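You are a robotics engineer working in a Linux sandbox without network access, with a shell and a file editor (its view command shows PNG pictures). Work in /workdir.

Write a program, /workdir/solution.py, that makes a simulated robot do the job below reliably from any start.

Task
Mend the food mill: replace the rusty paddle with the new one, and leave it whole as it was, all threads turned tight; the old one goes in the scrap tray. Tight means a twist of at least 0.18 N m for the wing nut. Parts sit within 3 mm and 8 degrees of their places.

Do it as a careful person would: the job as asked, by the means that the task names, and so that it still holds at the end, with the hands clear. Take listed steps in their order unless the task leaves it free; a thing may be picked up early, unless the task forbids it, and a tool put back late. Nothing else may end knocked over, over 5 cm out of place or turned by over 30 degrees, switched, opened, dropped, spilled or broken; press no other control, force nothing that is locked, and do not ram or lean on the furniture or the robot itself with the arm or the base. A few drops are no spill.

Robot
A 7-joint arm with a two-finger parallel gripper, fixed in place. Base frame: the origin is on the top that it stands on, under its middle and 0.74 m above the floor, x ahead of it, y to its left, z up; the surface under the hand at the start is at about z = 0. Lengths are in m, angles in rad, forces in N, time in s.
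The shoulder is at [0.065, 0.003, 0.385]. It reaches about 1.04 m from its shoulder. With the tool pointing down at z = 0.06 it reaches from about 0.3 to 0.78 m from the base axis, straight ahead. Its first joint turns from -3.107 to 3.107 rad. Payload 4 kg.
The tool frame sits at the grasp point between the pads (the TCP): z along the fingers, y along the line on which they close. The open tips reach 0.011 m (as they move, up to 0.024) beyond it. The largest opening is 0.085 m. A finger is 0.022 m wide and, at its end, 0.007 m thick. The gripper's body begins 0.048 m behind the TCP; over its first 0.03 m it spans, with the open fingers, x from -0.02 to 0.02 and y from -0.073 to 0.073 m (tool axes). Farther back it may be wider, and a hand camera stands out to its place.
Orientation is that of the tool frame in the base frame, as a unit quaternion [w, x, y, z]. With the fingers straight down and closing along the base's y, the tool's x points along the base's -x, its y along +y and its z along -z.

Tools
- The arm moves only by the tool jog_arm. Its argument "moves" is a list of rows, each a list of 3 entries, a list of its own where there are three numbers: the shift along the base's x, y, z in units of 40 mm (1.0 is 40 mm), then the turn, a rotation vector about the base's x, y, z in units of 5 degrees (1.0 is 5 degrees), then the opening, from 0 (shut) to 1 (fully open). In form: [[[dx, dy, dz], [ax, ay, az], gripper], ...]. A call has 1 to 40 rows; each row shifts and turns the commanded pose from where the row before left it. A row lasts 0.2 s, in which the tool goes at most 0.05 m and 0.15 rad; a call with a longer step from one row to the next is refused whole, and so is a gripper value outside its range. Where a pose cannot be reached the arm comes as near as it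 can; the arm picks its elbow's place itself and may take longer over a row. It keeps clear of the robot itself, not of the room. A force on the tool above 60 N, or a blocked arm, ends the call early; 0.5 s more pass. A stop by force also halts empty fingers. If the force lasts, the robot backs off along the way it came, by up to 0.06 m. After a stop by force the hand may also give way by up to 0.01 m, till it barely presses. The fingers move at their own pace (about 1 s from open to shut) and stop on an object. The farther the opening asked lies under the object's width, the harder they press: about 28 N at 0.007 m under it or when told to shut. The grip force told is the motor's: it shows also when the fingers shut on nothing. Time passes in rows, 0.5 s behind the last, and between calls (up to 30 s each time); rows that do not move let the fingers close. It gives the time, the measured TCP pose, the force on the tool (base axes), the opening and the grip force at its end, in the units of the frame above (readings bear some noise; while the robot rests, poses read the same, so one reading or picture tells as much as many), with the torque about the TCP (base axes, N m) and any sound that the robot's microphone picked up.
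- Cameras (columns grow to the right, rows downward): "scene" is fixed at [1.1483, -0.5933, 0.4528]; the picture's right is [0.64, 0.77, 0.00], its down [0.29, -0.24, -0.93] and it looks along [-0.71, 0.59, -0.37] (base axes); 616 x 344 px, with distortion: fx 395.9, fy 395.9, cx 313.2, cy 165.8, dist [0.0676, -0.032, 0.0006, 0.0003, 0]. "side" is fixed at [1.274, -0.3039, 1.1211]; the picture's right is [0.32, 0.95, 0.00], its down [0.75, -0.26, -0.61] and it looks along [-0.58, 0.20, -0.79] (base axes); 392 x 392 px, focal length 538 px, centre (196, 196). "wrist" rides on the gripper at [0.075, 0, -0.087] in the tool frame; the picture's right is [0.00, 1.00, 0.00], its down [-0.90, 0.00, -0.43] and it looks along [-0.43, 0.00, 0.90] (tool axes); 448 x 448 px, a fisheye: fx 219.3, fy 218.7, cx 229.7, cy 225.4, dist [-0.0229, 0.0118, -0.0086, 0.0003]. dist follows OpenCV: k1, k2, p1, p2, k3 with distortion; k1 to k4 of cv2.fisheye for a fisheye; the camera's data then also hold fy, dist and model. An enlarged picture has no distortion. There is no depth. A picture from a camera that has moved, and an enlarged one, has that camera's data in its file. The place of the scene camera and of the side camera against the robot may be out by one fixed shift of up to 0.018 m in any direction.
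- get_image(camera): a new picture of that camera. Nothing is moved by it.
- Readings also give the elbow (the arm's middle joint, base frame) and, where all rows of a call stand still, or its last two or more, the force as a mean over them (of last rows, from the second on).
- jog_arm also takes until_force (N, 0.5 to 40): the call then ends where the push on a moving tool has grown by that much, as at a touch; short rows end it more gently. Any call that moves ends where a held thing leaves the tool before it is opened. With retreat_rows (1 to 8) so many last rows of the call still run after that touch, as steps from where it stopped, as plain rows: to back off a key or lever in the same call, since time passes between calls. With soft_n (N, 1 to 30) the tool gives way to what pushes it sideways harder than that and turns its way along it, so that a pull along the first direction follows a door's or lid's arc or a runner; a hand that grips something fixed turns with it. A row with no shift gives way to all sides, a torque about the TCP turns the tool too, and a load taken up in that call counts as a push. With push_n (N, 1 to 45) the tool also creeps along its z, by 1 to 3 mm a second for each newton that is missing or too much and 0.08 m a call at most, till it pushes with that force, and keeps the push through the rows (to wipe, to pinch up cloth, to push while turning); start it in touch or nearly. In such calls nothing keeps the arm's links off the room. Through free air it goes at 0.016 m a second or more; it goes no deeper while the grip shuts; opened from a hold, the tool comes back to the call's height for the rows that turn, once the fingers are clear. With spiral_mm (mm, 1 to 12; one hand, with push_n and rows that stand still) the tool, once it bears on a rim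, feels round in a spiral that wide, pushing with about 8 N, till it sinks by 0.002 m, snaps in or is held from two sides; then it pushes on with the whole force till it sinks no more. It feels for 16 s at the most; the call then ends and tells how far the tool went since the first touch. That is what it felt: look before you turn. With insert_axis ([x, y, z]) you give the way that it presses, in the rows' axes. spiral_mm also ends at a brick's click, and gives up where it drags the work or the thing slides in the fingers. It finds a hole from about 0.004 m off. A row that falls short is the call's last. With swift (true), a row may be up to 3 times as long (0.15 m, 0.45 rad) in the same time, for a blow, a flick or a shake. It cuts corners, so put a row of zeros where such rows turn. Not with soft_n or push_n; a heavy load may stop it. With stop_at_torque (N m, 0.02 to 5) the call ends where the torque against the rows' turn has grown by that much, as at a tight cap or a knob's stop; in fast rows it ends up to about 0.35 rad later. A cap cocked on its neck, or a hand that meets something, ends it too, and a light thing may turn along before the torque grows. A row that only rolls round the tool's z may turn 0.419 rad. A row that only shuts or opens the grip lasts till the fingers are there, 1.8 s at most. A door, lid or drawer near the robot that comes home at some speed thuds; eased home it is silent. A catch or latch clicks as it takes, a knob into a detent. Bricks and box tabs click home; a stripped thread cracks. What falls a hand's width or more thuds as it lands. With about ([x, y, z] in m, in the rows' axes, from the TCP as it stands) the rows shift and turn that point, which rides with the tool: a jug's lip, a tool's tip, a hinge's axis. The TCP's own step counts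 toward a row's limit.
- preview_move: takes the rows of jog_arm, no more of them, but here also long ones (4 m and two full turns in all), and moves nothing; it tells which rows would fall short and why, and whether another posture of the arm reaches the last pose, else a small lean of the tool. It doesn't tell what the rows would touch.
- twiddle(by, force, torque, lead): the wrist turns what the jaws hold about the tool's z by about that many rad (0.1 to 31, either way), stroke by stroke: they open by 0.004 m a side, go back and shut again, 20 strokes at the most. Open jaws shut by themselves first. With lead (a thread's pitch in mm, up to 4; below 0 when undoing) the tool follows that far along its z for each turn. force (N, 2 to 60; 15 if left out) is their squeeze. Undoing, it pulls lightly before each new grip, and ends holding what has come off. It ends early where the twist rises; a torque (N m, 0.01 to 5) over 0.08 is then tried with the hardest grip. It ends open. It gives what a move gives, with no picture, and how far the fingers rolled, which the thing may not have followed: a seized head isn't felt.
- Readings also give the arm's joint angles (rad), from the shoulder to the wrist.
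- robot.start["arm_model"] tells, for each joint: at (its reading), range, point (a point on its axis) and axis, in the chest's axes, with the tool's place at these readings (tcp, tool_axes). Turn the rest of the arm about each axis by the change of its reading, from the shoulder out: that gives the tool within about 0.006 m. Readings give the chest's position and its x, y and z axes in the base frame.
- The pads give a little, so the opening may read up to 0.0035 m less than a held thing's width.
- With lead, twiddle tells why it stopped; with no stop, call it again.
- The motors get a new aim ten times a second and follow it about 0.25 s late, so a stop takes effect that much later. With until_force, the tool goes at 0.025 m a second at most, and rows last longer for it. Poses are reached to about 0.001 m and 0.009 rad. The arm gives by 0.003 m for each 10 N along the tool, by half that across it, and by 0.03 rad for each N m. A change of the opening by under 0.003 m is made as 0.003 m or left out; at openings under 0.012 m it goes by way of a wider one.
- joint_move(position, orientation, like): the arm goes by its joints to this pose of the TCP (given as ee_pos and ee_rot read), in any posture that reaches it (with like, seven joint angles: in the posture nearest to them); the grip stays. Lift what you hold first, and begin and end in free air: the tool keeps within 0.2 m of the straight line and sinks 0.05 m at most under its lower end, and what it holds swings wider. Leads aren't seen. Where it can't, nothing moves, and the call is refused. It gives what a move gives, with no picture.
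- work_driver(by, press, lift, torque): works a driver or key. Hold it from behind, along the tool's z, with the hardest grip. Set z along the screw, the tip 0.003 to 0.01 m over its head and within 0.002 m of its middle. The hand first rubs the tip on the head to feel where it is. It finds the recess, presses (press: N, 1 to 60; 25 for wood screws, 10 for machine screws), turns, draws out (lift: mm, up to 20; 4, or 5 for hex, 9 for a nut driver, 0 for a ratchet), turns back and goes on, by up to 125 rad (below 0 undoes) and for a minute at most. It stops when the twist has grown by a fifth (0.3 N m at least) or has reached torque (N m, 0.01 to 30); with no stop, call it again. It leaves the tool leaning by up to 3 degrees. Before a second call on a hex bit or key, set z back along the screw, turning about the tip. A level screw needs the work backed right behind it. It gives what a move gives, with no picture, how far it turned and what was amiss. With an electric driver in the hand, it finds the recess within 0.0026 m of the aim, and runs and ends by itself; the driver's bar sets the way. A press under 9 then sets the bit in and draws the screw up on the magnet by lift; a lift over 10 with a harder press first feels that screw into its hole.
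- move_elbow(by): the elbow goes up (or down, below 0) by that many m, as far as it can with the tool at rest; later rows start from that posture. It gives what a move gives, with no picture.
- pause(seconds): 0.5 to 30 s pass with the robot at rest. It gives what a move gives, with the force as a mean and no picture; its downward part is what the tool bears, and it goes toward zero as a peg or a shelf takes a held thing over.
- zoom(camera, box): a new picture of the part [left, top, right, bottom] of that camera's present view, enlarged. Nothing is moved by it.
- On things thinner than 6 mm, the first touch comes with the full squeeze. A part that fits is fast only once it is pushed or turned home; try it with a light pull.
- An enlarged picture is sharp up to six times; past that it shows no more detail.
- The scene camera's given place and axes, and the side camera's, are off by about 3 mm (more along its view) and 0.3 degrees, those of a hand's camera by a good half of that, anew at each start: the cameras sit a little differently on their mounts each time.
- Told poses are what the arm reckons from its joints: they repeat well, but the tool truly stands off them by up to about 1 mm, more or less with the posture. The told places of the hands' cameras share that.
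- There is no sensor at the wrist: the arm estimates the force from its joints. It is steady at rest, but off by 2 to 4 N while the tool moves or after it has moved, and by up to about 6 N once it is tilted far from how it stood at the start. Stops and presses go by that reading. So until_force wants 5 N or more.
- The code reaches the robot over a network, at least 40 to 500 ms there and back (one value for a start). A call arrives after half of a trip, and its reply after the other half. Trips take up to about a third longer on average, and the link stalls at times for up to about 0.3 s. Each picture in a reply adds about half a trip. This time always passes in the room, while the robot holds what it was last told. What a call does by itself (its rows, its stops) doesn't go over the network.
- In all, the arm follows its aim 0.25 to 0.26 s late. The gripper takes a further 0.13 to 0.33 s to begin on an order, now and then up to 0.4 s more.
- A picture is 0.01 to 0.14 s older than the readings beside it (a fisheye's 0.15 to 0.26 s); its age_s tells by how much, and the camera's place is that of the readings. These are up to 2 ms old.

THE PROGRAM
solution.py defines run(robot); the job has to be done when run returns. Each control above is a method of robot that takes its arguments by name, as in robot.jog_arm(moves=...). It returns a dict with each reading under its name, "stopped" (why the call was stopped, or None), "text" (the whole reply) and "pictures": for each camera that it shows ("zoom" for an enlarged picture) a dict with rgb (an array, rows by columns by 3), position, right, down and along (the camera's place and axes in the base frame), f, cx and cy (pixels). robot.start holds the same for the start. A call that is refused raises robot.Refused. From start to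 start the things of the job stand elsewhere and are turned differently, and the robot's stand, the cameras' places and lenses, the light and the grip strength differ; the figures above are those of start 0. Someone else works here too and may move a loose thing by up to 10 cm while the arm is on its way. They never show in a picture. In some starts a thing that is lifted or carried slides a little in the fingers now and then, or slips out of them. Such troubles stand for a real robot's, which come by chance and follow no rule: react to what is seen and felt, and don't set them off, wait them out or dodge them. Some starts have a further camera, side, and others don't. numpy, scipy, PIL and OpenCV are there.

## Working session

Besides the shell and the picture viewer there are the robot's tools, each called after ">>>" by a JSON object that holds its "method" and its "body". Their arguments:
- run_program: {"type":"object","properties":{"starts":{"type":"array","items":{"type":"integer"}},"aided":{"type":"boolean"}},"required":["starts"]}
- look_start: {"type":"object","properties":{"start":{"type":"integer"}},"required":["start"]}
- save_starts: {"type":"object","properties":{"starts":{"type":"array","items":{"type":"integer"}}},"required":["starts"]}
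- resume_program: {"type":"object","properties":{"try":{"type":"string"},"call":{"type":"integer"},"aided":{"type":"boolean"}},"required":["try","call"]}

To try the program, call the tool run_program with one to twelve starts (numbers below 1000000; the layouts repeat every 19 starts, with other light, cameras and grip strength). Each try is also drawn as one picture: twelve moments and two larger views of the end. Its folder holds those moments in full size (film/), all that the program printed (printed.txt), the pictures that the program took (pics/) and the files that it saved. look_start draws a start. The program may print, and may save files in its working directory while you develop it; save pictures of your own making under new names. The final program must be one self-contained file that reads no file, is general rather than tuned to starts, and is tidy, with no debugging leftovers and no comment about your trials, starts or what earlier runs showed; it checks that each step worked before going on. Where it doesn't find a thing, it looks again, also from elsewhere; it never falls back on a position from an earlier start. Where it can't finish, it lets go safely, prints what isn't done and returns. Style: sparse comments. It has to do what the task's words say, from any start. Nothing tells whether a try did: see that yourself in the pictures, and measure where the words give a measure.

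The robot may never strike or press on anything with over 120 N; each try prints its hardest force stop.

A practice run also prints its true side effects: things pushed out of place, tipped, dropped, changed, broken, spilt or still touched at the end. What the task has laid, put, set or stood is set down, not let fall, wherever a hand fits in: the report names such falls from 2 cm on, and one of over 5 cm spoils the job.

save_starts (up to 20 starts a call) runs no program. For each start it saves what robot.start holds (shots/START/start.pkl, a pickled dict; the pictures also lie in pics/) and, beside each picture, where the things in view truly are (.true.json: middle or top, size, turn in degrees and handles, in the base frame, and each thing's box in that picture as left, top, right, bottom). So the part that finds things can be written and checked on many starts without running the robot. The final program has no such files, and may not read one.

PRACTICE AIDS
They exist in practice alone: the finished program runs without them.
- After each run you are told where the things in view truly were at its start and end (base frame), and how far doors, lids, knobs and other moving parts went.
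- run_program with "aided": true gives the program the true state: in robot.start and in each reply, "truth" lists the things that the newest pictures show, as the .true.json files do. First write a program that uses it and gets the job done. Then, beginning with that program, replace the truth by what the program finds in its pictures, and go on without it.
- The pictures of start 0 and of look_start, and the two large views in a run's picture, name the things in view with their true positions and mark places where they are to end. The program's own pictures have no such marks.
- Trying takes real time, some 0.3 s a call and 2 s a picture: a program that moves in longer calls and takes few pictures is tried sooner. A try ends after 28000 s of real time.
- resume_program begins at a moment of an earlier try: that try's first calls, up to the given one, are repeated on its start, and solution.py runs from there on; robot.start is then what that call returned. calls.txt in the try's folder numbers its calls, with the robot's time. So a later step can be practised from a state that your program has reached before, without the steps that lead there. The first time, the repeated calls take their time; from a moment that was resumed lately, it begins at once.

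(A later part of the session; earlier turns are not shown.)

```bash
cd /workdir && sed -n 701,1020p src/4_job.py; cat dev/hooks.py; cat build.sh
```

```text
        """Lowers the held part till it bears; True if that is near the height of its goal."""
        arm, part = self.arm, self.held
        for force in (6, 9):
            arm.feel((goal.p[2] - 6 * MM - (arm.pose @ self.hold).p[2]) * Z, force)
            part.pose = arm.pose @ self.hold
            if part.pose.p[2] - goal.p[2] < 5 * MM + 0.051 * np.sin(abs(part.pose.tilt - goal.tilt)):
                return True
        return False

    def seat(self, goal, above, within, test=None):
        """Lowers the held part onto its goal, a little aside each time that it doesn't go home."""
        arm, part = self.arm, self.held
        for nudge in (NIL, NIL, X, -X, Y, -Y, 2 * X, -2 * X):
            self.gauge()
            for height in above:
                pose = arm.leaned((goal + height * Z) @ self.hold.inv())
                arm.settle(pose + 1.2 * MM * turn(pose.yaw * Z) @ nudge, within)
            if self.touch_down(goal) and (test is None or test(goal)):
                return
            self.rise(max(goal.p[2] + above[0] - (arm.pose @ self.hold).p[2], 2 * MM), 5 * MM)
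        raise Failed(f'the {part.name} does not go down to its place')

    def release(self):
        arm = self.arm
        arm.grip(min(OPEN, arm.gap + CLEAR))
        self.held = None
        arm.move(arm.aim + -0.03 * arm.aim.R[:, 2], arm.aim + -0.03 * arm.aim.R[:, 2] + 0.03 * Z,
                 step=0.01, rest=True)

    def bring(self, part, goals, put):
        """Takes a part and puts it at one of its goals; starts over if it is lost or sits badly."""
        arm = self.arm
        for _ in range(8):
            try:
                self.take(part, goals)
                if part in self.nuts and self.seated(part):
                    self.unscrew(part)
                self.lift()
                if self.awkward(part):
                    self.stand_up(part)
                elif self.choose(goals(part))[0] > 100 and part is not self.old:
                    self.set_down(part, self.berths)
                elif put(part, goals):
                    return
            except Lost:
                p, self.held = arm.pose.p, None
                arm.reach_for(arm.aim + 0.02 * Z, opening=part.opening)
                if self.seated(part) and flat(p - part.pose.p) < 0.04:
                    self.confirm(part)
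                else:
                    self.hunt(part, p)
        raise Failed(f'the {part.name} could not be put in its place')

    def hover(self, goals, height):
        goal = self.choose(goals)[1]
        self.travel(self.arm.leaned((goal + height * Z) @ self.hold.inv()))
        return goal

    def vacant(self, part, goal):
        """Whether the table is still bare where the held part is to go; what isn't goes on the map."""
        table, view = self.table, self.arm.look()
        held = self.arm.pose @ self.hold @ part.body.pts
        taken = table.under(part.posts(goal), 0.02) & view.sees(table.cells) & ~table.bare(view, table.cells)
        taken &= ~view.behind(table.cells, held)
        taken = cv2.morphologyEx(taken.astype(np.uint8), cv2.MORPH_OPEN, np.ones((3, 3))) > 0
        if taken.any():
            table.free = np.minimum(table.free, table.distances(taken))
        return not taken.any()

    def set_down(self, part, goals):
        for _ in range(4):
            goal = self.hover(goals(part), 0.11)
            if self.vacant(part, goal):
                break
        self.hover([(0, goal)], 0.03)
        self.seat(goal, [0.01], 2 * MM)
        self.release()
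        part.pose = upright(part.pose.p * [1, 1, 0], part.pose.yaw)
        self.confirm(part)
        return True

    def stand_up(self, part):
        """Carries a fallen part to a free spot, tips the hand over there and lets it settle on its foot."""
        arm, stands = self.arm, self.stands(part)
        for _ in range(4):
            goal = self.choose(stands)[1]
            tipped = goal @ self.hold.inv()
            over = arm.leaned(hand(tipped.p + 0.1 * Z, tipped.yaw))
            with suppress(Short):
                self.travel(over)
                self.hover([(0, goal)], 0.03)
                break
            stands = [(cost + 2 * near(pose, goal, 0.1, 40 * DEG), pose) for cost, pose in stands]
        else:
            raise Short(f'the hand can\'t stand the {part.name} up')
        self.touch_down(goal)
        self.release()
        arm.reach_for(arm.aim + 0.04 * Z, arm.leaned(over + 0.04 * Z))
        self.hunt(part, part.pose @ part.body.middle)

    def scrapped(self):
        pose = self.old.pose
        return pose and pose.p[2] < 0.01 and abs(self.tray.pose.inv() @ pose.p).max() < 0.035

    def check_tray(self):
        if not self.sight(self.tray, 0.01) and not self.find_tray(self.overview()):
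            raise Failed('the scrap tray is nowhere to be seen')

    def scrap(self, part, goals):
        for _ in range(4):
            goal, expected = self.hover(goals(part), 0.13), self.tray.pose
            self.check_tray()
            if flat(self.tray.pose.p - expected.p) < 8 * MM:
                self.hover([(0, goal)], 0.035)
                if self.sight(self.tray) and flat(self.tray.pose.p - expected.p) < 8 * MM:
                    break
        self.seat(goal, [0.03], 2 * MM)
        self.release()
        part.pose = upright(part.pose.p * [1, 1, 0] + TRAY_FLOOR * Z, part.pose.yaw)
        self.confirm(part)
        self.check_tray()
        return self.scrapped()

    def press_home(self, goal):
        arm = self.arm
        arm.run([(arm.aim + (goal.p[2] - MM - self.held.pose.p[2]) * Z, 0.0)] * 2)
        return (arm.pose @ self.hold).p[2] - goal.p[2] < 3 * MM

    def fit(self, part, goals):
        """Puts a part on its pin, studs or square."""
        arm = self.arm
        above = {self.new: [0.02], self.bridge: [0.035, 0.021], self.crank: [0.019]}[part]
        goal = self.hover(goals(part), above[0] + 0.01)
        self.seat(goal, above, 0.5 * MM, self.press_home)
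        askew = wrap(self.home[part].yaw - goal.yaw)
        if abs(askew) > 2 * DEG:
            arm.run(arm.spin_rows(arm.aim, askew, 0.0, 0.05, goal.p))
        self.release()
        part.pose = goal = goal.turned(askew * Z)
        self.confirm(part)
        return (np.linalg.norm(part.pose.p - goal.p) < 2.5 * MM and not part.askew
                and abs(wrap(part.pose.yaw - goal.yaw, part.period)) < 5 * DEG)

    # The wing nuts

    def regrip(self, nut, sense):
        """Opens, turns back by half a turn, looks how high the nut stands and shuts on it again."""
        arm = self.arm
        axis = min(self.studs, key=lambda s: flat(s - nut.pose.p))
        arm.grip(nut.opening)
        self.held = None
        nut.pose = upright(axis + nut.pose.p[2] * Z, arm.aim.yaw)
        arm.run(arm.spin_rows(arm.aim, -sense * np.pi, arm.opening))
        arm.raise_elbow()
        arm.settle(hand(axis + max(BRIDGE_TOP + 0.0255, nut.pose.p[2] + 0.0225) * Z, arm.aim.yaw), 0.7 * MM)
        self.sight(nut, 0.0, 45 * DEG, 4 * MM)
        idle = arm.twist
        arm.grip(0.0)
        if abs(arm.gap - nut.width) > 5 * MM:
            raise Lost(f'the {nut.name} is off its stud')
        self.held, self.hold = nut, arm.pose.inv() @ nut.pose
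        return idle

    def follows_pull(self):
        """Pulls lightly; the hand stays up only if the nut came along."""
        arm = self.arm
        start, low, gap = arm.aim, arm.pose.p[2], arm.gap
        arm.run([(start + (low + 4 * MM - start.p[2]) * Z, 0.0)] * 2)
        if arm.pose.p[2] - low > 2.5 * MM and gap - arm.gap < 0.7 * MM:
            return True
        arm.run([(start, 0.0)])
        return False

    def unscrew(self, nut):
        """Half turns till the nut is free."""
        arm = self.arm
        for _ in range(24):
            angle = max(np.pi / 2 - arm.roll(arm.aim), 0.1)
            arm.run(arm.spin_rows(arm.aim, angle, 0.0))
            nut.pose += PITCH * angle / (2 * np.pi) * Z
            if nut.pose.p[2] > THREAD_TOP - 1.2 * MM and self.follows_pull():
                return
            self.regrip(nut, 1)
        raise Failed(f'the {nut.name} does not come off')

    def stud_tops(self, nut):
        stud = self.studs[self.nuts.index(nut)]
        return [(0, upright(stud + THREAD_TOP * Z, self.arm.bearing(stud) + a * DEG)) for a in (-40, 140)]

    def start_thread(self, goal):
        arm = self.arm
        pressed = arm.aim + (goal.p[2] - 0.5 * MM - self.held.pose.p[2]) * Z
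        arm.run(arm.spin_rows(pressed, -150 * DEG - arm.roll(arm.aim), 0.0, 0.14, goal.p))
        self.held.pose = goal
        return not self.follows_pull()

    def screw(self, nut, goals):
        """Sets a nut on its stud and turns it down till it is tight on the bridge."""
        arm = self.arm
        goal = max((g for _, g in goals(nut)), key=lambda g: arm.roll(g @ self.hold.inv()))
        self.hover([(0, goal)], 0.016)
        self.seat(goal, [0.005], 0.4 * MM, self.start_thread)
        for _ in range(26):
            idle = self.regrip(nut, -1)
            if self.tighten(nut, idle):
                break
            nut.pose += -PITCH / 2 * Z
        else:
            raise Failed(f'the {nut.name} does not get tight')
        self.held = None
        nut.pose = upright(nut.pose.p, arm.aim.yaw + 20 * DEG)
        self.sight(nut, 0.0, 45 * DEG, 4 * MM)
        self.rise(HOVER)
        return nut.pose.p[2] < BRIDGE_TOP + 2.2 * MM

    def tighten(self, nut, idle):
        """Turns the held nut on to the end of a stroke. True if it bears a twist that goes when the fingers open."""
        arm = self.arm
        step = 0.1 if nut.pose.p[2] < BRIDGE_TOP + 1.8 * MM else 0.2
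        while arm.roll(arm.aim) > -85 * DEG:
            if arm.run(arm.spin_rows(arm.aim, -np.pi / 2 - arm.roll(arm.aim), 0.0, step), stop_at_torque=TIGHT):
                break
            for _ in range(8):
                arm.run(arm.spin_rows(arm.aim, -0.05, 0.0))
                twist = arm.twist
                if twist - idle > TIGHT:
                    arm.grip(nut.opening)
                    if twist - arm.twist > 0.65 * TIGHT:
                        return True
                    idle = arm.twist
                    arm.grip(0.0)
        return False

    # The whole of it

    def take_off(self, part):
        if part.pose and part.pose.p[2] > 0.02:
            self.bring(part, self.berths, self.set_down)

    def missing(self):
        return [part for part in [self.crank, *self.nuts, self.bridge] if not part.pose]

    def gather(self):
        for part in self.missing():
            self.take_off(self.new)
            self.bring(part, self.berths, self.set_down)

    def scrap_old(self):
        if self.new not in self.home:
            seat, yaw = self.mill.pose.p + PIN * Z, self.home[self.crank].yaw
            self.old.pose = upright(seat, yaw)
            self.peer(seat, 0.24, self.mill.pose.yaw)
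            self.confirm(self.old)
            self.home[self.new] = upright(seat, square_to(yaw, self.old.pose.yaw))
        if not self.scrapped():
            self.bring(self.old, self.tray_spots, self.scrap)

    def homes(self, part):
        return [(0, self.home[part])]

    def mount_crank(self):
        """The crank goes on the square as it now stands."""
        yaw = self.home[self.crank].yaw
        self.shaft.pose = upright(self.mill.pose.p + PIN * Z, self.new.pose.yaw)
        self.study(self.shaft, 0.22, yaw)
        top = self.shaft.pose @ (0.082 * Z)
        goal = upright(top * [1, 1, 0] + SHOULDER * Z, square_to(self.shaft.pose.yaw, yaw))
        self.bring(self.crank, lambda part: [(0, goal)], self.fit)

    def review(self):
        if self.old.pose:
            self.peer(self.old.pose.p, 0.26)
            self.check_tray()
            self.confirm(self.old)
        self.scrap_old()

    def agenda(self):
        yield 'finding the mill and its parts', self.survey
        for part in [self.crank, *self.nuts, self.bridge]:
            yield f'the {part.name} off', lambda p=part: self.take_off(p)
        yield 'the rusty paddle into the scrap tray', self.scrap_old
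        yield 'missing parts out of the bowl', self.gather
        yield 'the new paddle in', lambda: self.bring(self.new, self.homes, self.fit)
        yield 'the bridge on', lambda: self.bring(self.bridge, self.homes, self.fit)
        for nut in self.nuts:
            yield f'the {nut.name} tight', lambda n=nut: self.bring(n, self.stud_tops, self.screw)
        yield 'the crank on', self.mount_crank
        yield 'a last look at the scrap tray', self.review

    def withdraw(self):
        arm = self.arm
        if self.held in self.nuts and self.held.pose.p[2] > RIM_TOP and not self.follows_pull():
            self.release()
        if self.held:
            self.stand_up(self.held) if self.awkward(self.held) else self.set_down(self.held, self.berths)
        arm.reach_for(arm.leaned(arm.aim + max(0.3 - arm.aim.p[2], MM) * Z))


def run(robot):
    job = Job(robot)
    agenda, done, failures = list(job.agenda()), 0, []
    while done < len(agenda) and len(failures) < 6 and not job.held:
        # The mill is opened again if a part may have fallen into it or twice won't go on.
        if 0 < done < len(agenda) - 1 and (failures.count(done) > 1 or job.missing()):
            done = 1
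        try:
            for _, step in agenda[done:]:
                step()
                done += 1
        except (Failed, robot.Refused) as trouble:
            print(f'Trouble with {agenda[done][0]}: {trouble}.')
            failures.append(done)
        try:
            job.withdraw()
        except (Failed, robot.Refused) as trouble:
            print(f'The hand could not withdraw: {trouble}.')
    left = [name for name, _ in agenda[done:]]
    print('Not done: ' + ', '.join(left) + '.' if left else 'The mill is mended.')


# ---- dev hooks
import time as _time, pickle as _pk
_LOG = open('log.txt', 'w')
_S = dict(clock=0.0, n=0, pics=0, truth={})
def _log(*a):
    print(f"[{_S['n']:4d} {_S['clock']:6.1f}]", *a, file=_LOG, flush=True)
def _fmt(p):
    if p is None: return 'None'
    return f"({p.p[0]*1000:.1f},{p.p[1]*1000:.1f},{p.p[2]*1000:.1f} y{p.yaw/DEG:.1f} t{p.tilt/DEG:.1f})"
class _Robot:
    def __init__(self, r): self.r = r; self.start = r.start; self.Refused = r.Refused
    def __getattr__(self, k):
        f = getattr(self.r, k)
        def g(**kw):
            _S['n'] += 1
            try: rep = f(**kw)
            except self.Refused as e:
                _log('REFUSED', k, e); raise
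            _S['clock'] = rep.get('clock', _S['clock'])
            if rep.get('truth'): _S['truth'] = rep['truth']
            o = {a: b for a, b in kw.items() if a not in ('moves', 'box', 'camera')}
            if 'ee_pos' in rep and k != 'move_elbow' and (o or len(kw.get('moves', [])) == 1 and abs(kw['moves'][0][1][2]) > .3 or rep['stopped'] or 'short' in rep['text']):
                _log('   ', k, o, 'n', len(kw.get('moves', [])), np.round(np.array(rep['ee_pos'])*1000, 1), 'F', np.round(rep['wrist_force'], 1), 'T', rep['torque'][2], 'gap', round(rep['finger_gap']*1000, 1), '|', (rep['stopped'] or '')[:90], '|', ' '.join(l for l in rep['text'].split('\n') if 'short' in l or 'sound' in l or 'heard' in l)[:200])
            return rep
        return g
def _wrap(cls, name, after=None):
    f = getattr(cls, name)
    def g(self, *a, **k):
        names = ' '.join(x.name for x in a if isinstance(x, Thing))
        if not after: _log('>', name, names)
        try: r = f(self, *a, **k)
        except Failed as e:
            _log('!', name, type(e).__name__, e); raise
        if after: after(self, r, *a, **k)
        return r
    setattr(cls, name, g)
_MODELS = {id(v): k for k, v in list(globals().items()) if isinstance(v, Edges)}
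_FITS = []
def _m(self, r, model, *a, **k):
    _log('  match', _MODELS.get(id(model)), f'{r[0]:.2f}', _fmt(r[1]), 'pic', getattr(self, 'n', None))
    _FITS.append((getattr(self, 'n', None), _MODELS.get(id(model)), r[0], r[1].p, r[1].R, self.pose.p, self.pose.R, self.gap))
    _pk.dump(_FITS, open('fits.pkl', 'wb'))
_wrap(View, 'match', _m)
def _p(self, r, *a, **k): _S['pics'] += 1
_wrap(Arm, 'picture', _p)
def _l(self, r, *a, **k): r.n = _S['pics']
_wrap(Arm, 'look', _l)
np.set_printoptions(suppress=True, linewidth=200)
_wrap(Arm, 'settle', lambda s, r, goal, *a: _log('  settled', np.round((s.pose.p-goal.p)*1000, 2), np.round(rotvec(s.pose.R@goal.R.T)/DEG, 2), 'at', _fmt(goal), 'roll', round(s.roll(goal)/DEG)))
_wrap(Arm, 'grip', lambda s, r, o: _log('  grip', round(o*1000), 'gap', round(s.gap*1000, 1), 'F', np.round(s.force, 1), 'T', s.twist, 'j', np.round(s.joints, 2)))
_wrap(Job, 'gauge', lambda s, r: _log('  hold', np.round(s.hold.p*1000, 2), 'axis', np.round(np.arcsin(s.hold.R[:2, 2])/DEG, 1), 'yaw', round(s.hold.yaw/DEG, 1), 'gap', round(s.arm.gap*1000, 1)))
_wrap(Job, 'measure_mill', lambda s, r, g: _log('  cal', r, np.round(s.arm.error/np.repeat([MM, DEG], 3), 2), _fmt(s.mill.pose)))
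_discover = discover
def discover(views, model, tint, p, *a):
    r = _discover(views, model, tint, p, *a)
    _log('  discover', _MODELS.get(id(model)), np.round([f[0] for f in r], 2), _fmt(r[0][1]), 'tint', np.round(tint, 2), 'near', np.round(p*1000), 'pics', [v.n for v in views])
    for v in views: _FITS.append((v.n, _MODELS.get(id(model)), r[0][0], r[0][1].p, r[0][1].R, v.pose.p, v.pose.R, v.gap))
    _pk.dump(_FITS, open('fits.pkl', 'wb'))
    return r
_wrap(Job, 'vacant', lambda s, r, p, g: _log('  vacant' if r else '  TAKEN', _fmt(g), 'pic', _S['pics']))
_wrap(Job, 'follows_pull', lambda s, r: _log('  pull', r, round(s.arm.pose.p[2]*1000, 1), round(s.arm.gap*1000, 1)))
_wrap(Job, 'press_home', lambda s, r, g: _log('  home', r, round(((s.arm.pose @ s.hold).p[2]-g.p[2])*1000, 1), np.round(s.arm.force, 1)))
for _n in ('pinch', 'stand_up', 'review', 'hunt', 'take', 'lift', 'seat', 'release', 'bring', 'set_down', 'scrap', 'fit', 'unscrew', 'screw', 'regrip', 'study', 'withdraw'):
    if hasattr(Job, _n): _wrap(Job, _n)
_wrap(Job, 'plan', lambda s, r, p, *a: _log('  plan', r and (_fmt(r[0]), round(r[1]*1000))))
_unfold = Arm.unfold
def _uf(self):
    if self.flipped: _log('> UNFOLD', np.round(self.joints, 2))
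    _unfold(self)
Arm.unfold = _uf
_run = run
def run(robot):
    t = _time.process_time()
    try: _run(_Robot(robot))
    finally: _log('end; cpu', round(_time.process_time() - t))
#!/bin/sh
cat src/1_geom.py src/2_see.py src/3_arm.py src/4_job.py "$@" > solution.py
```

```bash
cd /workdir && ls runs | tail -14 && grep -n "> fit bridge" -A70 runs/027_start36/log.txt | cut -c1-190 | head -110
```

```text
026_start2
026_start5
027_start31
027_start32
027_start33
027_start34
027_start35
027_start36
027_start37
027_start38
027_start44
027_start48
027_start49
027_start51
310:[ 345  594.5] > fit bridge
311-[ 346  599.9] > seat 
312-[ 347  599.9]   match BRIDGE 0.70 (537.2,-243.0,142.8 y134.8 t0.1) pic 81
313-[ 347  599.9]   match BRIDGE 0.70 (537.2,-243.0,142.8 y134.8 t0.1) pic 81
314-[ 347  599.9]   hold [ 0.13 -0.43 25.45] axis [-0.5  0.4] yaw -179.3 gap 27.9
315-[ 353  605.7]   settled [-0.26  0.86  0.35] [ 0.14 -0.08 -0.05] at (537.8,-243.4,158.5 y-44.4 t179.4) roll -17
316-[ 355  607.7]   settled [-0.16 -0.24 -0.45] [ 0.14 -0.08 -0.05] at (537.8,-243.4,144.5 y-44.4 t179.4) roll -17
317-[ 356  610.0]     jog_arm {'until_force': 6} n 14 [ 537.8 -243.5  132.4] F [ 1.9 -0.2  2.8] T 0.12 gap 27.9 | stopped in row 9: the force on the tool changed by as much as was asked; the
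318-[ 357  611.6]     jog_arm {'until_force': 9} n 8 [ 537.8 -243.3  132.3] F [0.2 0.  1.6] T 0.11 gap 27.9 | stopped in row 5: the force on the tool changed by as much as was asked; the com
319-[ 359  613.8]   match BRIDGE 0.59 (538.3,-243.2,132.8 y134.8 t3.0) pic 82
320-[ 359  613.8]   match BRIDGE 0.61 (538.3,-243.2,133.4 y134.8 t3.7) pic 82
321-[ 359  613.8]   hold [-0.07 -0.43 25.92] axis [2.8 0.4] yaw -179.2 gap 27.9
322-[ 360  615.6]   settled [ 0.06 -0.16  0.21] [-0.13  0.13 -0.15] at (536.8,-242.4,158.9 y-44.3 t177.1) roll -17
323-[ 361  616.9]   settled [ 0.16 -0.16  0.31] [-0.13  0.13 -0.15] at (536.8,-242.4,144.9 y-44.3 t177.1) roll -17
324-[ 362  619.2]     jog_arm {'until_force': 6} n 14 [ 537.4 -242.7  132.3] F [ 1.1 -1.   2.5] T 0.21 gap 27.9 | stopped in row 9: the force on the tool changed by as much as was asked; the
325-[ 363  620.7]     jog_arm {'until_force': 9} n 8 [ 537.4 -242.6  132.3] F [ 0.6 -0.6  1.2] T 0.16 gap 27.9 | stopped in row 4: the force on the tool changed by as much as was asked; the 
326-[ 365  623.0]   match BRIDGE 0.55 (537.9,-243.2,132.6 y134.8 t3.1) pic 83
327-[ 365  623.0]   match BRIDGE 0.56 (537.8,-243.1,132.9 y134.8 t3.4) pic 83
328-[ 365  623.0]   hold [-0.34 -0.43 26.07] axis [6.  0.4] yaw -179.2 gap 27.9
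329-[ 367  625.6]   settled [ 0.04  0.36 -0.56] [-0.17 -0.04  0.17] at (536.9,-242.5,159.0 y-44.3 t174.0) roll -17
330-[ 368  626.9]   settled [-0.46  0.06 -0.16] [-0.16 -0.04  0.07] at (536.9,-242.5,145.0 y-44.3 t174.0) roll -17
331-[ 369  629.4]     jog_arm {'until_force': 6} n 14 [ 536.4 -241.9  132.1] F [-0.3  0.8  0.4] T 0.05 gap 27.9 | stopped in row 9: the force on the tool changed by as much as was asked; the
332-[ 370  630.7]     jog_arm {'until_force': 9} n 8 [ 536.3 -241.8  132.1] F [-0.3  1.   0.8] T 0.07 gap 27.9 | stopped in row 4: the force on the tool changed by as much as was asked; the 
333-[ 372  633.0]   match BRIDGE 0.64 (538.7,-244.4,133.2 y135.1 t3.2) pic 84
334-[ 372  633.0]   match BRIDGE 0.65 (538.6,-244.3,133.1 y135.1 t3.2) pic 84
335-[ 372  633.0]   hold [-0.51 -0.42 25.53] axis [9.5 0.4] yaw -179.2 gap 27.9
336-[ 378  638.8]   settled [0.69 0.55 0.23] [0.19 0.45 0.35] at (534.2,-239.9,158.3 y-44.3 t170.5) roll -17
337-[ 384  644.2]   settled [-0.21 -0.55 -0.67] [-0.    0.14 -0.36] at (534.2,-239.9,144.3 y-44.3 t170.5) roll -17
338-[ 385  646.7]     jog_arm {'until_force': 6} n 14 [ 534.7 -240.5  132.1] F [1.  0.  1.8] T 0.06 gap 27.9 | stopped in row 9: the force on the tool changed by as much as was asked; the co
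339-[ 386  648.2]     jog_arm {'until_force': 9} n 8 [ 534.7 -240.5  132. ] F [0.8 0.1 0.2] T 0.1 gap 27.9 | stopped in row 5: the force on the tool changed by as much as was asked; the comm
340-[ 388  650.4]   match BRIDGE 0.64 (536.8,-241.8,132.0 y134.6 t3.1) pic 85
341-[ 388  650.4]   match BRIDGE 0.69 (537.0,-242.0,132.9 y134.5 t4.0) pic 85
342-[ 388  650.4]   hold [-1.18 -0.42 26.14] axis [12.5  0.4] yaw -179.2 gap 27.9
343-[ 391  653.9]   settled [ 0.18 -0.44 -0.18] [ 0.01 -0.03  0.14] at (535.3,-239.3,158.8 y-44.3 t167.5) roll -18
344-[ 392  655.1]   settled [-0.02  0.06 -0.08] [ 0.01 -0.03  0.14] at (535.3,-239.3,144.8 y-44.3 t167.5) roll -18
345-[ 393  657.6]     jog_arm {'until_force': 6} n 14 [ 534.9 -239.   131.7] F [-0.9 -0.7  1.1] T 0.06 gap 27.9 | stopped in row 9: the force on the tool changed by as much as was asked; the
346-[ 394  659.0]     jog_arm {'until_force': 9} n 7 [ 535.1 -239.2  131.6] F [0.  0.  0.8] T 0.01 gap 27.9 | stopped in row 4: the force on the tool changed by as much as was asked; the com
347-[ 396  661.2]   match BRIDGE 0.71 (538.2,-242.1,132.7 y134.9 t3.1) pic 86
348-[ 396  661.2]   match BRIDGE 0.73 (538.4,-242.2,133.7 y134.9 t4.1) pic 86
349-[ 396  661.2]   hold [-1.43 -0.41 25.97] axis [15.7  0.4] yaw -179.2 gap 27.9
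350-[ 398  663.8]   settled [ 0.25 -0.42  0.21] [0.23 0.04 0.04] at (532.8,-240.2,158.4 y-44.2 t164.3) roll -17
351-[ 399  665.1]   settled [ 0.15  0.18 -0.49] [0.23 0.04 0.04] at (532.8,-240.2,144.4 y-44.2 t164.3) roll -17
352-[ 400  667.1]     jog_arm {'until_force': 6} n 14 [ 533.4 -240.2  136.1] F [ 0.7 -1.6  0.8] T 0.02 gap 27.9 | stopped in row 7: the force on the tool changed by as much as was asked; the
353-[ 401  668.6]     jog_arm {'until_force': 9} n 10 [ 533.5 -240.3  136. ] F [-0.9 -0.9  1.8] T -0.06 gap 27.9 | stopped in row 5: the force on the tool changed by as much as was asked; th
354-[ 403  670.6]   match BRIDGE 0.68 (537.2,-244.5,134.2 y135.0 t1.3) pic 87
355-[ 403  670.6]   match BRIDGE 0.68 (537.2,-244.5,134.3 y135.0 t1.4) pic 87
356-[ 403  670.6]   hold [-0.65 -0.43 24.81] axis [16.9  0.4] yaw -179.2 gap 27.9
357-[ 405  673.2]   settled [ 0.31 -0.35 -0.32] [-0.22 -0.13  0.04] at (534.7,-240.4,156.9 y-44.2 t163.0) roll -17
358-[ 407  675.2]   settled [ 0.01 -0.35 -0.42] [-0.17 -0.04 -0.07] at (534.7,-240.4,142.9 y-44.2 t163.0) roll -17
359-[ 408  676.9]     jog_arm {'until_force': 6} n 14 [ 534.8 -240.9  138.9] F [-0.7  1.1  0.1] T -0.08 gap 27.9 | stopped in row 5: the force on the tool changed by as much as was asked; th
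360-[ 409  678.3]     jog_arm {'until_force': 9} n 12 [ 534.9 -240.5  138.9] F [0.2 0.5 0.7] T -0.15 gap 27.9 | stopped in row 4: the force on the tool changed by as much as was asked; the c
361-[ 411  680.1]   match BRIDGE 0.70 (539.1,-245.3,133.3 y134.9 t0.1) pic 88
362-[ 411  680.1]   match BRIDGE 0.69 (538.9,-245.2,132.6 y134.9 t0.6) pic 88
363-[ 411  680.1]   hold [-0.41 -0.43 24.27] axis [17.   0.4] yaw -179.2 gap 27.9
364-[ 412  681.9]   settled [-0.06 -0.07  0.17] [ 0.08 -0.05  0.06] at (531.2,-236.9,156.3 y-44.2 t163.0) roll -18
365-[ 416  685.7]   settled [ 0.24 -0.07 -0.53] [ 0.08 -0.05  0.06] at (531.2,-236.9,142.3 y-44.2 t163.0) roll -18
366-[ 417  687.2]     jog_arm {'until_force': 6} n 14 [ 532.  -237.3  139. ] F [-0.1 -0.7 -0.7] T -0.01 gap 27.9 | stopped in row 5: the force on the tool changed by as much as was asked; th
367-[ 418  688.7]     jog_arm {'until_force': 9} n 12 [ 531.8 -237.1  139. ] F [-0.2 -1.3  1.2] T 0.05 gap 27.9 | stopped in row 4: the force on the tool changed by as much as was asked; the
368-[ 419  690.5] ! seat Failed the bridge does not go down to its place
369-[ 419  690.5] ! fit Failed the bridge does not go down to its place
370-[ 419  690.5] ! bring Failed the bridge does not go down to its place
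371-[ 419  690.5] > withdraw 
372-[ 419  690.5] > set_down bridge
373-[ 423  700.6]   vacant (447.0,217.2,0.0 y-60.0 t0.0) pic 89
374-[ 424  702.5] > seat 
375-[ 425  702.5]   match BRIDGE 0.75 (446.7,216.0,29.3 y-59.9 t0.1) pic 90
376-[ 425  702.5]   match BRIDGE 0.75 (446.6,216.1,29.5 y-59.9 t0.3) pic 90
377-[ 425  702.5]   hold [-0.37 -0.44 24.26] axis [17.   0.4] yaw -179.2 gap 27.9
378-[ 426  704.4]   settled [-0.7  -0.09 -0.71] [0.07 0.09 0.14] at (450.7,211.6,33.3 y120.9 t163.0) roll 92
379-[ 427  706.3]     jog_arm {'until_force': 6} n 8 [450.  211.5  27.2] F [-0.1 -1.7  0.1] T 0.23 gap 27.9 | stopped in row 6: the force on the tool changed by as much as was asked; the com
380-[ 427  706.3] > release 
--
396:[ 442  727.4] > fit bridge
397-[ 443  734.5] > seat 
398-[ 444  734.5]   match BRIDGE 0.72 (538.1,-243.2,142.7 y135.1 t0.2) pic 95
399-[ 444  734.5]   match BRIDGE 0.72 (538.1,-243.3,142.7 y135.1 t0.2) pic 95
400-[ 444  734.5]   hold [ 1.09 -0.45 25.89] axis [-0.6  0.1] yaw -179.3 gap 27.9
401-[ 445  736.4]   settled [ 0.18  0.11 -0.61] [-0.07  0.11  0.24] at (537.0,-242.8,158.9 y-44.4 t179.4) roll -17
402-[ 446  737.5]   settled [ 0.38  0.11 -0.11] [-0.07  0.11  0.24] at (537.0,-242.8,144.9 y-44.4 t179.4) roll -17
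403-[ 447  739.9]     jog_arm {'until_force': 6} n 14 [ 537.4 -242.7  132.8] F [-0.5 -2.8  2.2] T 0.19 gap 27.9 | stopped in row 9: the force on the tool changed by as much as was asked; the
404-[ 448  741.4]     jog_arm {'until_force': 9} n 8 [ 537.1 -242.3  132.8] F [-0.6 -1.8  2. ] T 0.13 gap 27.9 | stopped in row 4: the force on the tool changed by as much as was asked; the 
405-[ 450  743.7]   match BRIDGE 0.59 (537.8,-242.8,132.4 y135.0 t2.8) pic 96
406-[ 450  743.7]   match BRIDGE 0.60 (537.6,-242.6,132.6 y135.0 t2.8) pic 96
407-[ 450  743.7]   hold [ 0.83 -0.38 26.83] axis [2.2 0.1] yaw -179.2 gap 27.9
408-[ 451  745.7]   settled [-0.03 -0.27  0.32] [ 0.06 -0.24  0.14] at (536.3,-242.0,159.8 y-44.3 t177.8) roll -17
409-[ 456  750.4]   settled [0.47 0.03 0.32] [0.24 0.18 0.03] at (536.3,-242.0,145.8 y-44.3 t177.8) roll -17
410-[ 457  752.8]     jog_arm {'until_force': 6} n 14 [ 536.2 -241.4  132.5] F [0.4 0.3 1.4] T 0.14 gap 27.9 | stopped in row 9: the force on the tool changed by as much as was asked; the co
411-[ 458  754.2]     jog_arm {'until_force': 9} n 7 [ 536.7 -241.9  132.5] F [-0.5 -0.4  0.3] T 0.17 gap 27.9 | stopped in row 4: the force on the tool changed by as much as was asked; the 
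412-[ 460  756.5]   match BRIDGE 0.60 (537.5,-242.7,133.2 y134.8 t3.5) pic 97
413-[ 460  756.5]   match BRIDGE 0.60 (537.3,-242.6,133.2 y134.8 t3.5) pic 97
414-[ 460  756.5]   hold [ 0.66 -0.42 26.43] axis [5.4 0.2] yaw -179.2 gap 27.9
415-[ 461  758.5]   settled [-0.45 -0.02 -0.45] [ 0.1  -0.39  0.06] at (536.2,-242.0,159.2 y-44.3 t174.6) roll -17
416-[ 466  763.2]   settled [0.45 0.18 0.05] [ 0.38 -0.01 -0.05] at (536.2,-242.0,145.2 y-44.3 t174.6) roll -17
417-[ 467  764.9]     jog_arm {'until_force': 6} n 14 [ 535.9 -241.9  139.8] F [ 1.  -1.9  1.5] T 0.12 gap 27.9 | stopped in row 5: the force on the tool changed by as much as was asked; the
418-[ 468  767.1]     jog_arm {'until_force': 9} n 11 [ 536.3 -241.5  132.4] F [ 1.6 -2.3  2. ] T 0.16 gap 27.9 | stopped in row 7: the force on the tool changed by as much as was asked; the
419-[ 470  769.3]   match BRIDGE 0.62 (538.4,-244.1,132.9 y135.0 t2.8) pic 98
420-[ 470  769.3]   match BRIDGE 0.64 (538.5,-244.2,133.5 y135.0 t3.5) pic 98
421-[ 470  769.3]   hold [ 0.25 -0.42 26.39] axis [8.  0.1] yaw -179.2 gap 27.9
422-[ 476  775.3]   settled [-0.58  0.27 -0.4 ] [ 0.   -0.12  0.07] at (534.0,-239.8,159.1 y-44.3 t172.0) roll -18
423-[ 477  776.5]   settled [ 0.02 -0.43 -0.3 ] [ 0.   -0.12  0.07] at (534.0,-239.8,145.1 y-44.3 t172.0) roll -18
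424-[ 478  779.0]     jog_arm {'until_force': 6} n 14 [ 534.3 -239.9  132.3] F [ 0.7 -2.1  1.5] T 0.1 gap 27.9 | stopped in row 9: the force on the tool changed by as much as was asked; the 
425-[ 479  780.4]     jog_arm {'until_force': 9} n 8 [ 534.3 -239.8  132.3] F [-1.  -0.3  7.4] T 0.06 gap 27.9 | stopped in row 4: the force on the tool changed by as much as was asked; the 
426-[ 481  782.6]   match BRIDGE 0.63 (536.9,-242.5,132.2 y134.9 t2.7) pic 99
427-[ 481  782.6]   match BRIDGE 0.66 (537.2,-242.7,133.3 y134.9 t3.8) pic 99
428-[ 481  782.6]   hold [-0.32 -0.39 26.95] axis [10.8  0.2] yaw -179.2 gap 27.9
429-[ 482  784.4]   settled [-0.1  -0.05  0.27] [ 0.08 -0.04  0.1 ] at (535.1,-239.1,159.5 y-44.3 t169.2) roll -18
430-[ 484  786.5]   settled [0.4  0.25 0.57] [ 0.09 -0.04 -0.01] at (535.1,-239.1,145.5 y-44.3 t169.2) roll -18
431-[ 485  788.2]     jog_arm {'until_force': 6} n 14 [ 535.3 -239.   138.8] F [-1.8 -2.3 -0.2] T 0.07 gap 27.9 | stopped in row 6: the force on the tool changed by as much as was asked; the
432-[ 486  791.0]     jog_arm {'until_force': 9} n 11 [ 535.4 -239.3  123. ] F [-1.9  0.1  7.1] T -0.06 gap 27.9 |  | 
433-[ 487  792.0]   home True -1.6 [-1.  -0.2  5.2]
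```

```bash
cd /workdir && grep -n "hunt bridge" -B25 -A14 runs/027_start48/log.txt | cut -c1-200 | head -80; tail -30 runs/027_start48/printed.txt | cut -c1-200
```

```text
280-[ 296  515.5]   match PADDLE 0.90 (662.4,484.5,0.0 y48.4 t0.2) pic 75
281-[ 297  517.7]   grip 0 gap 15.6 F [0.7 1.1 0.1] T -0.05 j [ 0.48  1.32 -0.48  0.71  0.39  0.89  0.35]
282-[ 297  517.7] > lift 
283-[ 299  520.3]   match PADDLE 0.89 (662.7,484.7,35.9 y48.3 t0.3) pic 76
284-[ 299  520.3]   match PADDLE 0.89 (662.7,484.7,35.9 y48.3 t0.3) pic 76
285-[ 299  520.3]   hold [-24.8    0.61  76.89] axis [17.7 -0.3] yaw 15.8 gap 15.6
286-[ 299  520.3] > fit new paddle
287-[ 300  525.1] > seat 
288-[ 301  525.1]   match PADDLE 0.91 (466.8,381.2,73.5 y-14.9 t0.1) pic 77
289-[ 301  525.1]   match PADDLE 0.91 (466.8,381.2,73.5 y-14.9 t0.1) pic 77
290-[ 301  525.1]   hold [-24.78   0.61  76.93] axis [17.7 -0.3] yaw 15.8 gap 15.6
291-[ 302  526.8]   settled [ 0.24 -0.05  0.17] [0.15 0.   0.19] at (467.2,381.1,144.8 y-0.1 t162.3) roll -43
292-[ 303  530.1]     jog_arm {'until_force': 6} n 14 [467.2 381.7 124.8] F [0.3 0.4 0.1] T 0.08 gap 15.6 | stopped in row 14: the force on the tool changed by as much as was asked; the commanded po |
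293-[ 304  531.2]   home True -0.0 [0.1 0.  2.5]
294-[ 304  531.2] > release 
295-[ 305  533.0]   grip 45 gap 45.1 F [0.9 0.6 0.4] T 0.01 j [ 0.96  0.82  0.13  1.7   0.32  0.44 -1.16]
296-[ 307  535.6]   match PADDLE 0.80 (467.1,381.3,44.1 y-15.0 t0.1) pic 78
297-[ 307  535.6] > bring bridge
298-[ 307  535.6] > take bridge
299-[ 307  535.6]   plan ('(0.0,0.0,25.5 y0.0 t180.0)', 57)
300-[ 309  543.5]   match BRIDGE 0.84 (133.4,349.4,0.2 y119.6 t0.0) pic 79
301-[ 310  545.4]   settled [-0.21 -0.31 -1.16] [ 0.06  0.1  -0.1 ] at (133.4,349.4,49.7 y119.6 t180.0) roll 41
302-[ 311  547.2]     jog_arm {'until_force': 9} n 6 [133.4 349.1  24. ] F [-0.3  1.1 -0.1] T -0.02 gap 57.2 |  | 
303-[ 313  549.2]   settled [ 0.19 -0.31 -0.06] [ 0.1  -0.06 -0.1 ] at (133.4,349.4,25.7 y119.6 t180.0) roll 41
304-[ 315  550.0]   match BRIDGE 0.08 (130.5,349.8,-0.0 y120.0 t0.3) pic 80
305:[ 316  552.0] > hunt bridge
306-[ 324  563.2]   discover BRIDGE_BODY [0.62 0.62 0.61 0.6 ] (173.0,265.2,10.5 y-60.1 t178.3) tint [ 0.32 -0.18 -0.16] near [140. 323.   0.] pics [82, 83, 84]
307-[ 330  581.0]   discover BRIDGE_BODY [0.13 0.13 0.13 0.12] (591.4,-16.8,11.1 y44.8 t90.5) tint [ 0.32 -0.18 -0.16] near [553. -12.   0.] pics [85, 86, 87]
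308-[ 336  596.7]   discover BRIDGE_BODY [0.65 0.65 0.36 0.36] (173.1,265.4,1.0 y-60.1 t1.5) tint [ 0.32 -0.18 -0.16] near [133. 349.   0.] pics [88, 89, 90]
309-[ 343  614.0]   match TRAY 0.67 (375.1,233.1,0.0 y32.6 t0.1) pic 91
310-[ 343  614.0]   match TRAY 0.81 (375.0,231.9,-0.0 y35.2 t0.0) pic 92
311-[ 343  614.0]   match TRAY 0.71 (380.1,227.1,0.0 y35.4 t0.1) pic 93
312-[ 349  625.8]   discover BRIDGE_BODY [0.67 0.66 0.59 0.58] (173.0,265.3,10.8 y-60.1 t178.5) tint [ 0.32 -0.18 -0.16] near [140. 324.   0.] pics [94, 95, 96]
313-[ 355  639.6]   discover BRIDGE_BODY [0.39 0.37 0.37 0.37] (169.4,271.2,13.1 y-60.1 t177.4) tint [ 0.32 -0.18 -0.16] near [133. 349.   0.] pics [97, 98, 99]
314-[ 361  654.9]   discover BRIDGE_BODY [0.04 0.04 0.04 0.03] (305.9,260.3,10.5 y34.8 t7.2) tint [ 0.32 -0.18 -0.16] near [336. 239.  -0.] pics [100, 101, 102]
315-[ 367  668.8]   discover BRIDGE_BODY [0.01 0.   0.   0.  ] (349.0,321.4,13.9 y43.5 t73.7) tint [ 0.32 -0.18 -0.16] near [370. 355.   0.] pics [103, 104, 105]
316-[ 373  683.4]   discover BRIDGE_BODY [0. 0. 0. 0.] (359.7,302.5,7.7 y36.2 t17.9) tint [ 0.32 -0.18 -0.16] near [382. 271.  -0.] pics [106, 107, 108]
317-[ 379  698.8]   discover BRIDGE_BODY [0.04 0.01 0.01 0.  ] (386.0,389.6,87.4 y43.4 t112.2) tint [ 0.32 -0.18 -0.16] near [396. 452.   0.] pics [109, 110, 111]
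318-[ 385  714.4]   discover BRIDGE_BODY [0. 0. 0. 0.] (390.0,140.6,18.2 y35.2 t106.7) tint [ 0.32 -0.18 -0.16] near [368. 193.  -0.] pics [112, 113, 114]
319-[ 391  727.9]   discover BRIDGE_BODY [0.05 0.04 0.01 0.  ] (358.1,340.2,43.1 y-103.9 t110.4) tint [ 0.32 -0.18 -0.16] near [427. 381.   0.] pics [115, 116, 117]
--
371-[ 486  923.4]     jog_arm {'until_force': 9} n 8 [157.1 350.7  90.5] F [ 1.2  0.6 -0.1] T -0.18 gap 16.1 | stopped in row 5: the force on the tool changed by as much as was asked; the commanded po
372-[ 488  924.6]   match PADDLE 0.15 (157.7,349.5,4.8 y21.7 t0.3) pic 158
373-[ 488  924.6]   match PADDLE 0.23 (157.4,344.8,12.6 y28.1 t0.2) pic 158
374-[ 489  924.6]   match PADDLE 0.14 (157.6,349.5,-2.8 y17.9 t0.3) pic 159
375-[ 489  924.6]   match PADDLE 0.87 (156.0,341.8,11.9 y28.8 t8.4) pic 159
376-[ 489  924.6]   hold [-15.86  -1.05  79.06] axis [14.9  1.2] yaw 47.3 gap 16.1
377-[ 490  927.5]   settled [-0.53 -1.86  0.02] [-0.47  0.16  0.16] at (156.5,343.3,90.5 y76.5 t165.0) roll 2
378-[ 491  928.6]     jog_arm {'until_force': 6} n 8 [155.8 341.1  90.5] F [ 0.5  0.9 -1.8] T -0.17 gap 16.1 | stopped in row 3: the force on the tool changed by as much as was asked; the commanded po
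379-[ 492  930.0]     jog_arm {'until_force': 9} n 8 [156.1 341.9  90.3] F [0.9 0.2 0. ] T -0.14 gap 16.1 | stopped in row 4: the force on the tool changed by as much as was asked; the commanded pos |
380-[ 494  931.2]   match PADDLE 0.21 (157.3,345.0,10.1 y26.2 t1.3) pic 160
381-[ 494  931.2]   match PADDLE 0.62 (156.1,341.5,10.0 y29.4 t0.9) pic 160
382-[ 494  931.2]   hold [-20.17  -1.58  79.23] axis [15.3  1.4] yaw 48.2 gap 16.1
383-[ 495  932.9]   settled [-0.08 -0.2   0.04] [ 0.21  0.13 -0.12] at (156.7,348.2,91.8 y77.4 t164.7) roll 3
384-[ 496  934.4]     jog_arm {'until_force': 6} n 9 [156.6 348.5  89.3] F [0.4 0.1 0. ] T -0.1 gap 16.1 | stopped in row 4: the force on the tool changed by as much as was asked; the commanded pos | 
385-[ 497  935.9]     jog_arm {'until_force': 9} n 7 [156.9 348.7  89. ] F [1.7 1.3 0.1] T -0.12 gap 16.1 | stopped in row 4: the force on the tool changed by as much as was asked; the commanded pos |
386-[ 499  937.1]   match PADDLE 0.16 (157.7,348.1,11.4 y26.2 t0.8) pic 161
387-[ 499  937.1]   match PADDLE 0.57 (156.0,344.4,8.9 y28.4 t1.0) pic 161
388-[ 499  937.1]   hold [-25.09  -1.84  78.76] axis [16.5  1.4] yaw 49.7 gap 16.1
389-[ 500  938.9]   settled [-1.04 -0.7   0.13] [-0.13  0.05  0.24] at (159.9,350.6,92.7 y78.7 t163.4) roll 5
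390-[ 501  941.1]     jog_arm {'until_force': 6} n 9 [160.  350.4  83.2] F [0.7 1.1 0. ] T -0.17 gap 16.1 | stopped in row 8: the force on the tool changed by as much as was asked; the commanded pos |
391-[ 501  941.1] > release 
392-[ 502  942.7]   grip 45 gap 45.1 F [ 1.3  2.3 -0.8] T -0.11 j [ 1.35  0.74  0.08  2.44  0.16 -0.34 -0.08]
393-[ 504  945.3]   match PADDLE 0.79 (159.5,351.9,0.1 y30.2 t0.3) pic 162
394-[ 504  945.3] > bring bridge
395-[ 504  945.3] > take bridge
396:[ 504  945.3] > hunt bridge
397-[ 512  957.4]   discover BRIDGE_BODY [0.04 0.01 0.   0.  ] (439.9,288.1,58.0 y18.8 t85.1) tint [ 0.32 -0.18 -0.16] near [467. 381.   0.] pics [164, 165, 166]
398-[ 519  972.4]   match TRAY 0.77 (372.8,231.1,-0.0 y35.3 t0.1) pic 167
399-[ 519  972.4]   match TRAY 0.81 (375.0,231.9,-0.0 y35.2 t0.0) pic 168
400-[ 519  972.4]   match TRAY 0.71 (379.8,227.2,0.0 y35.2 t0.1) pic 169
401-[ 525  982.1]   discover BRIDGE_BODY [0.01 0.   0.   0.  ] (426.6,305.7,86.5 y-60.0 t102.8) tint [ 0.32 -0.18 -0.16] near [467. 381.   0.] pics [170, 171, 172]
402-[ 531  995.3]   discover BRIDGE_BODY [0.01 0.   0.   0.  ] (476.7,420.5,190.2 y-144.8 t82.0) tint [ 0.32 -0.18 -0.16] near [467. 421.   0.] pics [173, 174, 175]
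403-[ 537 1009.0]   discover BRIDGE_BODY [0.04 0.02 0.01 0.  ] (370.6,347.4,52.8 y-105.3 t59.7) tint [ 0.32 -0.18 -0.16] near [427. 381.   0.] pics [176, 177, 178]
404-[ 543 1023.0]   discover BRIDGE_BODY [0.02 0.02 0.02 0.01] (429.1,294.1,56.3 y-56.3 t97.7) tint [ 0.32 -0.18 -0.16] near [467. 341.   0.] pics [179, 180, 181]
405-[ 549 1036.3]   discover BRIDGE_BODY [0.01 0.01 0.01 0.  ] (498.8,361.0,189.6 y-144.1 t93.3) tint [ 0.32 -0.18 -0.16] near [507. 381.   0.] pics [182, 183, 184]
406-[ 555 1050.9]   discover BRIDGE_BODY [0. 0. 0. 0.] (529.4,404.4,215.2 y-120.4 t101.6) tint [ 0.32 -0.18 -0.16] near [564. 407.   0.] pics [185, 186, 187]
407-[ 561 1063.8]   discover BRIDGE_BODY [0.01 0.01 0.01 0.  ] (456.7,469.6,110.1 y92.1 t72.4) tint [ 0.32 -0.18 -0.16] near [493. 478.   0.] pics [188, 189, 190]
408-[ 567 1078.5]   discover BRIDGE_BODY [0. 0. 0. 0.] (397.2,540.8,42.8 y-144.6 t93.5) tint [ 0.32 -0.18 -0.16] near [396. 452.   0.] pics [191, 192, 193]
409-[ 573 1094.3]   discover BRIDGE_BODY [0.06 0.06 0.05 0.  ] (410.0,294.1,26.6 y-54.4 t75.8) tint [ 0.32 -0.18 -0.16] near [441. 284.   0.] pics [194, 195, 196]
Trouble with the bridge on: the bridge is nowhere to be seen.
Trouble with missing parts out of the bowl: the bridge is nowhere to be seen.
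Trouble with missing parts out of the bowl: the bridge is nowhere to be seen.
Trouble with missing parts out of the bowl: the bridge is nowhere to be seen.
Trouble with missing parts out of the bowl: the bridge is nowhere to be seen.
Trouble with missing parts out of the bowl: the bridge is nowhere to be seen.
Not done: missing parts out of the bowl, the new paddle in, the bridge on, the first wing nut tight, the second wing nut tight, the crank on, a last look at the scrap tray.
```

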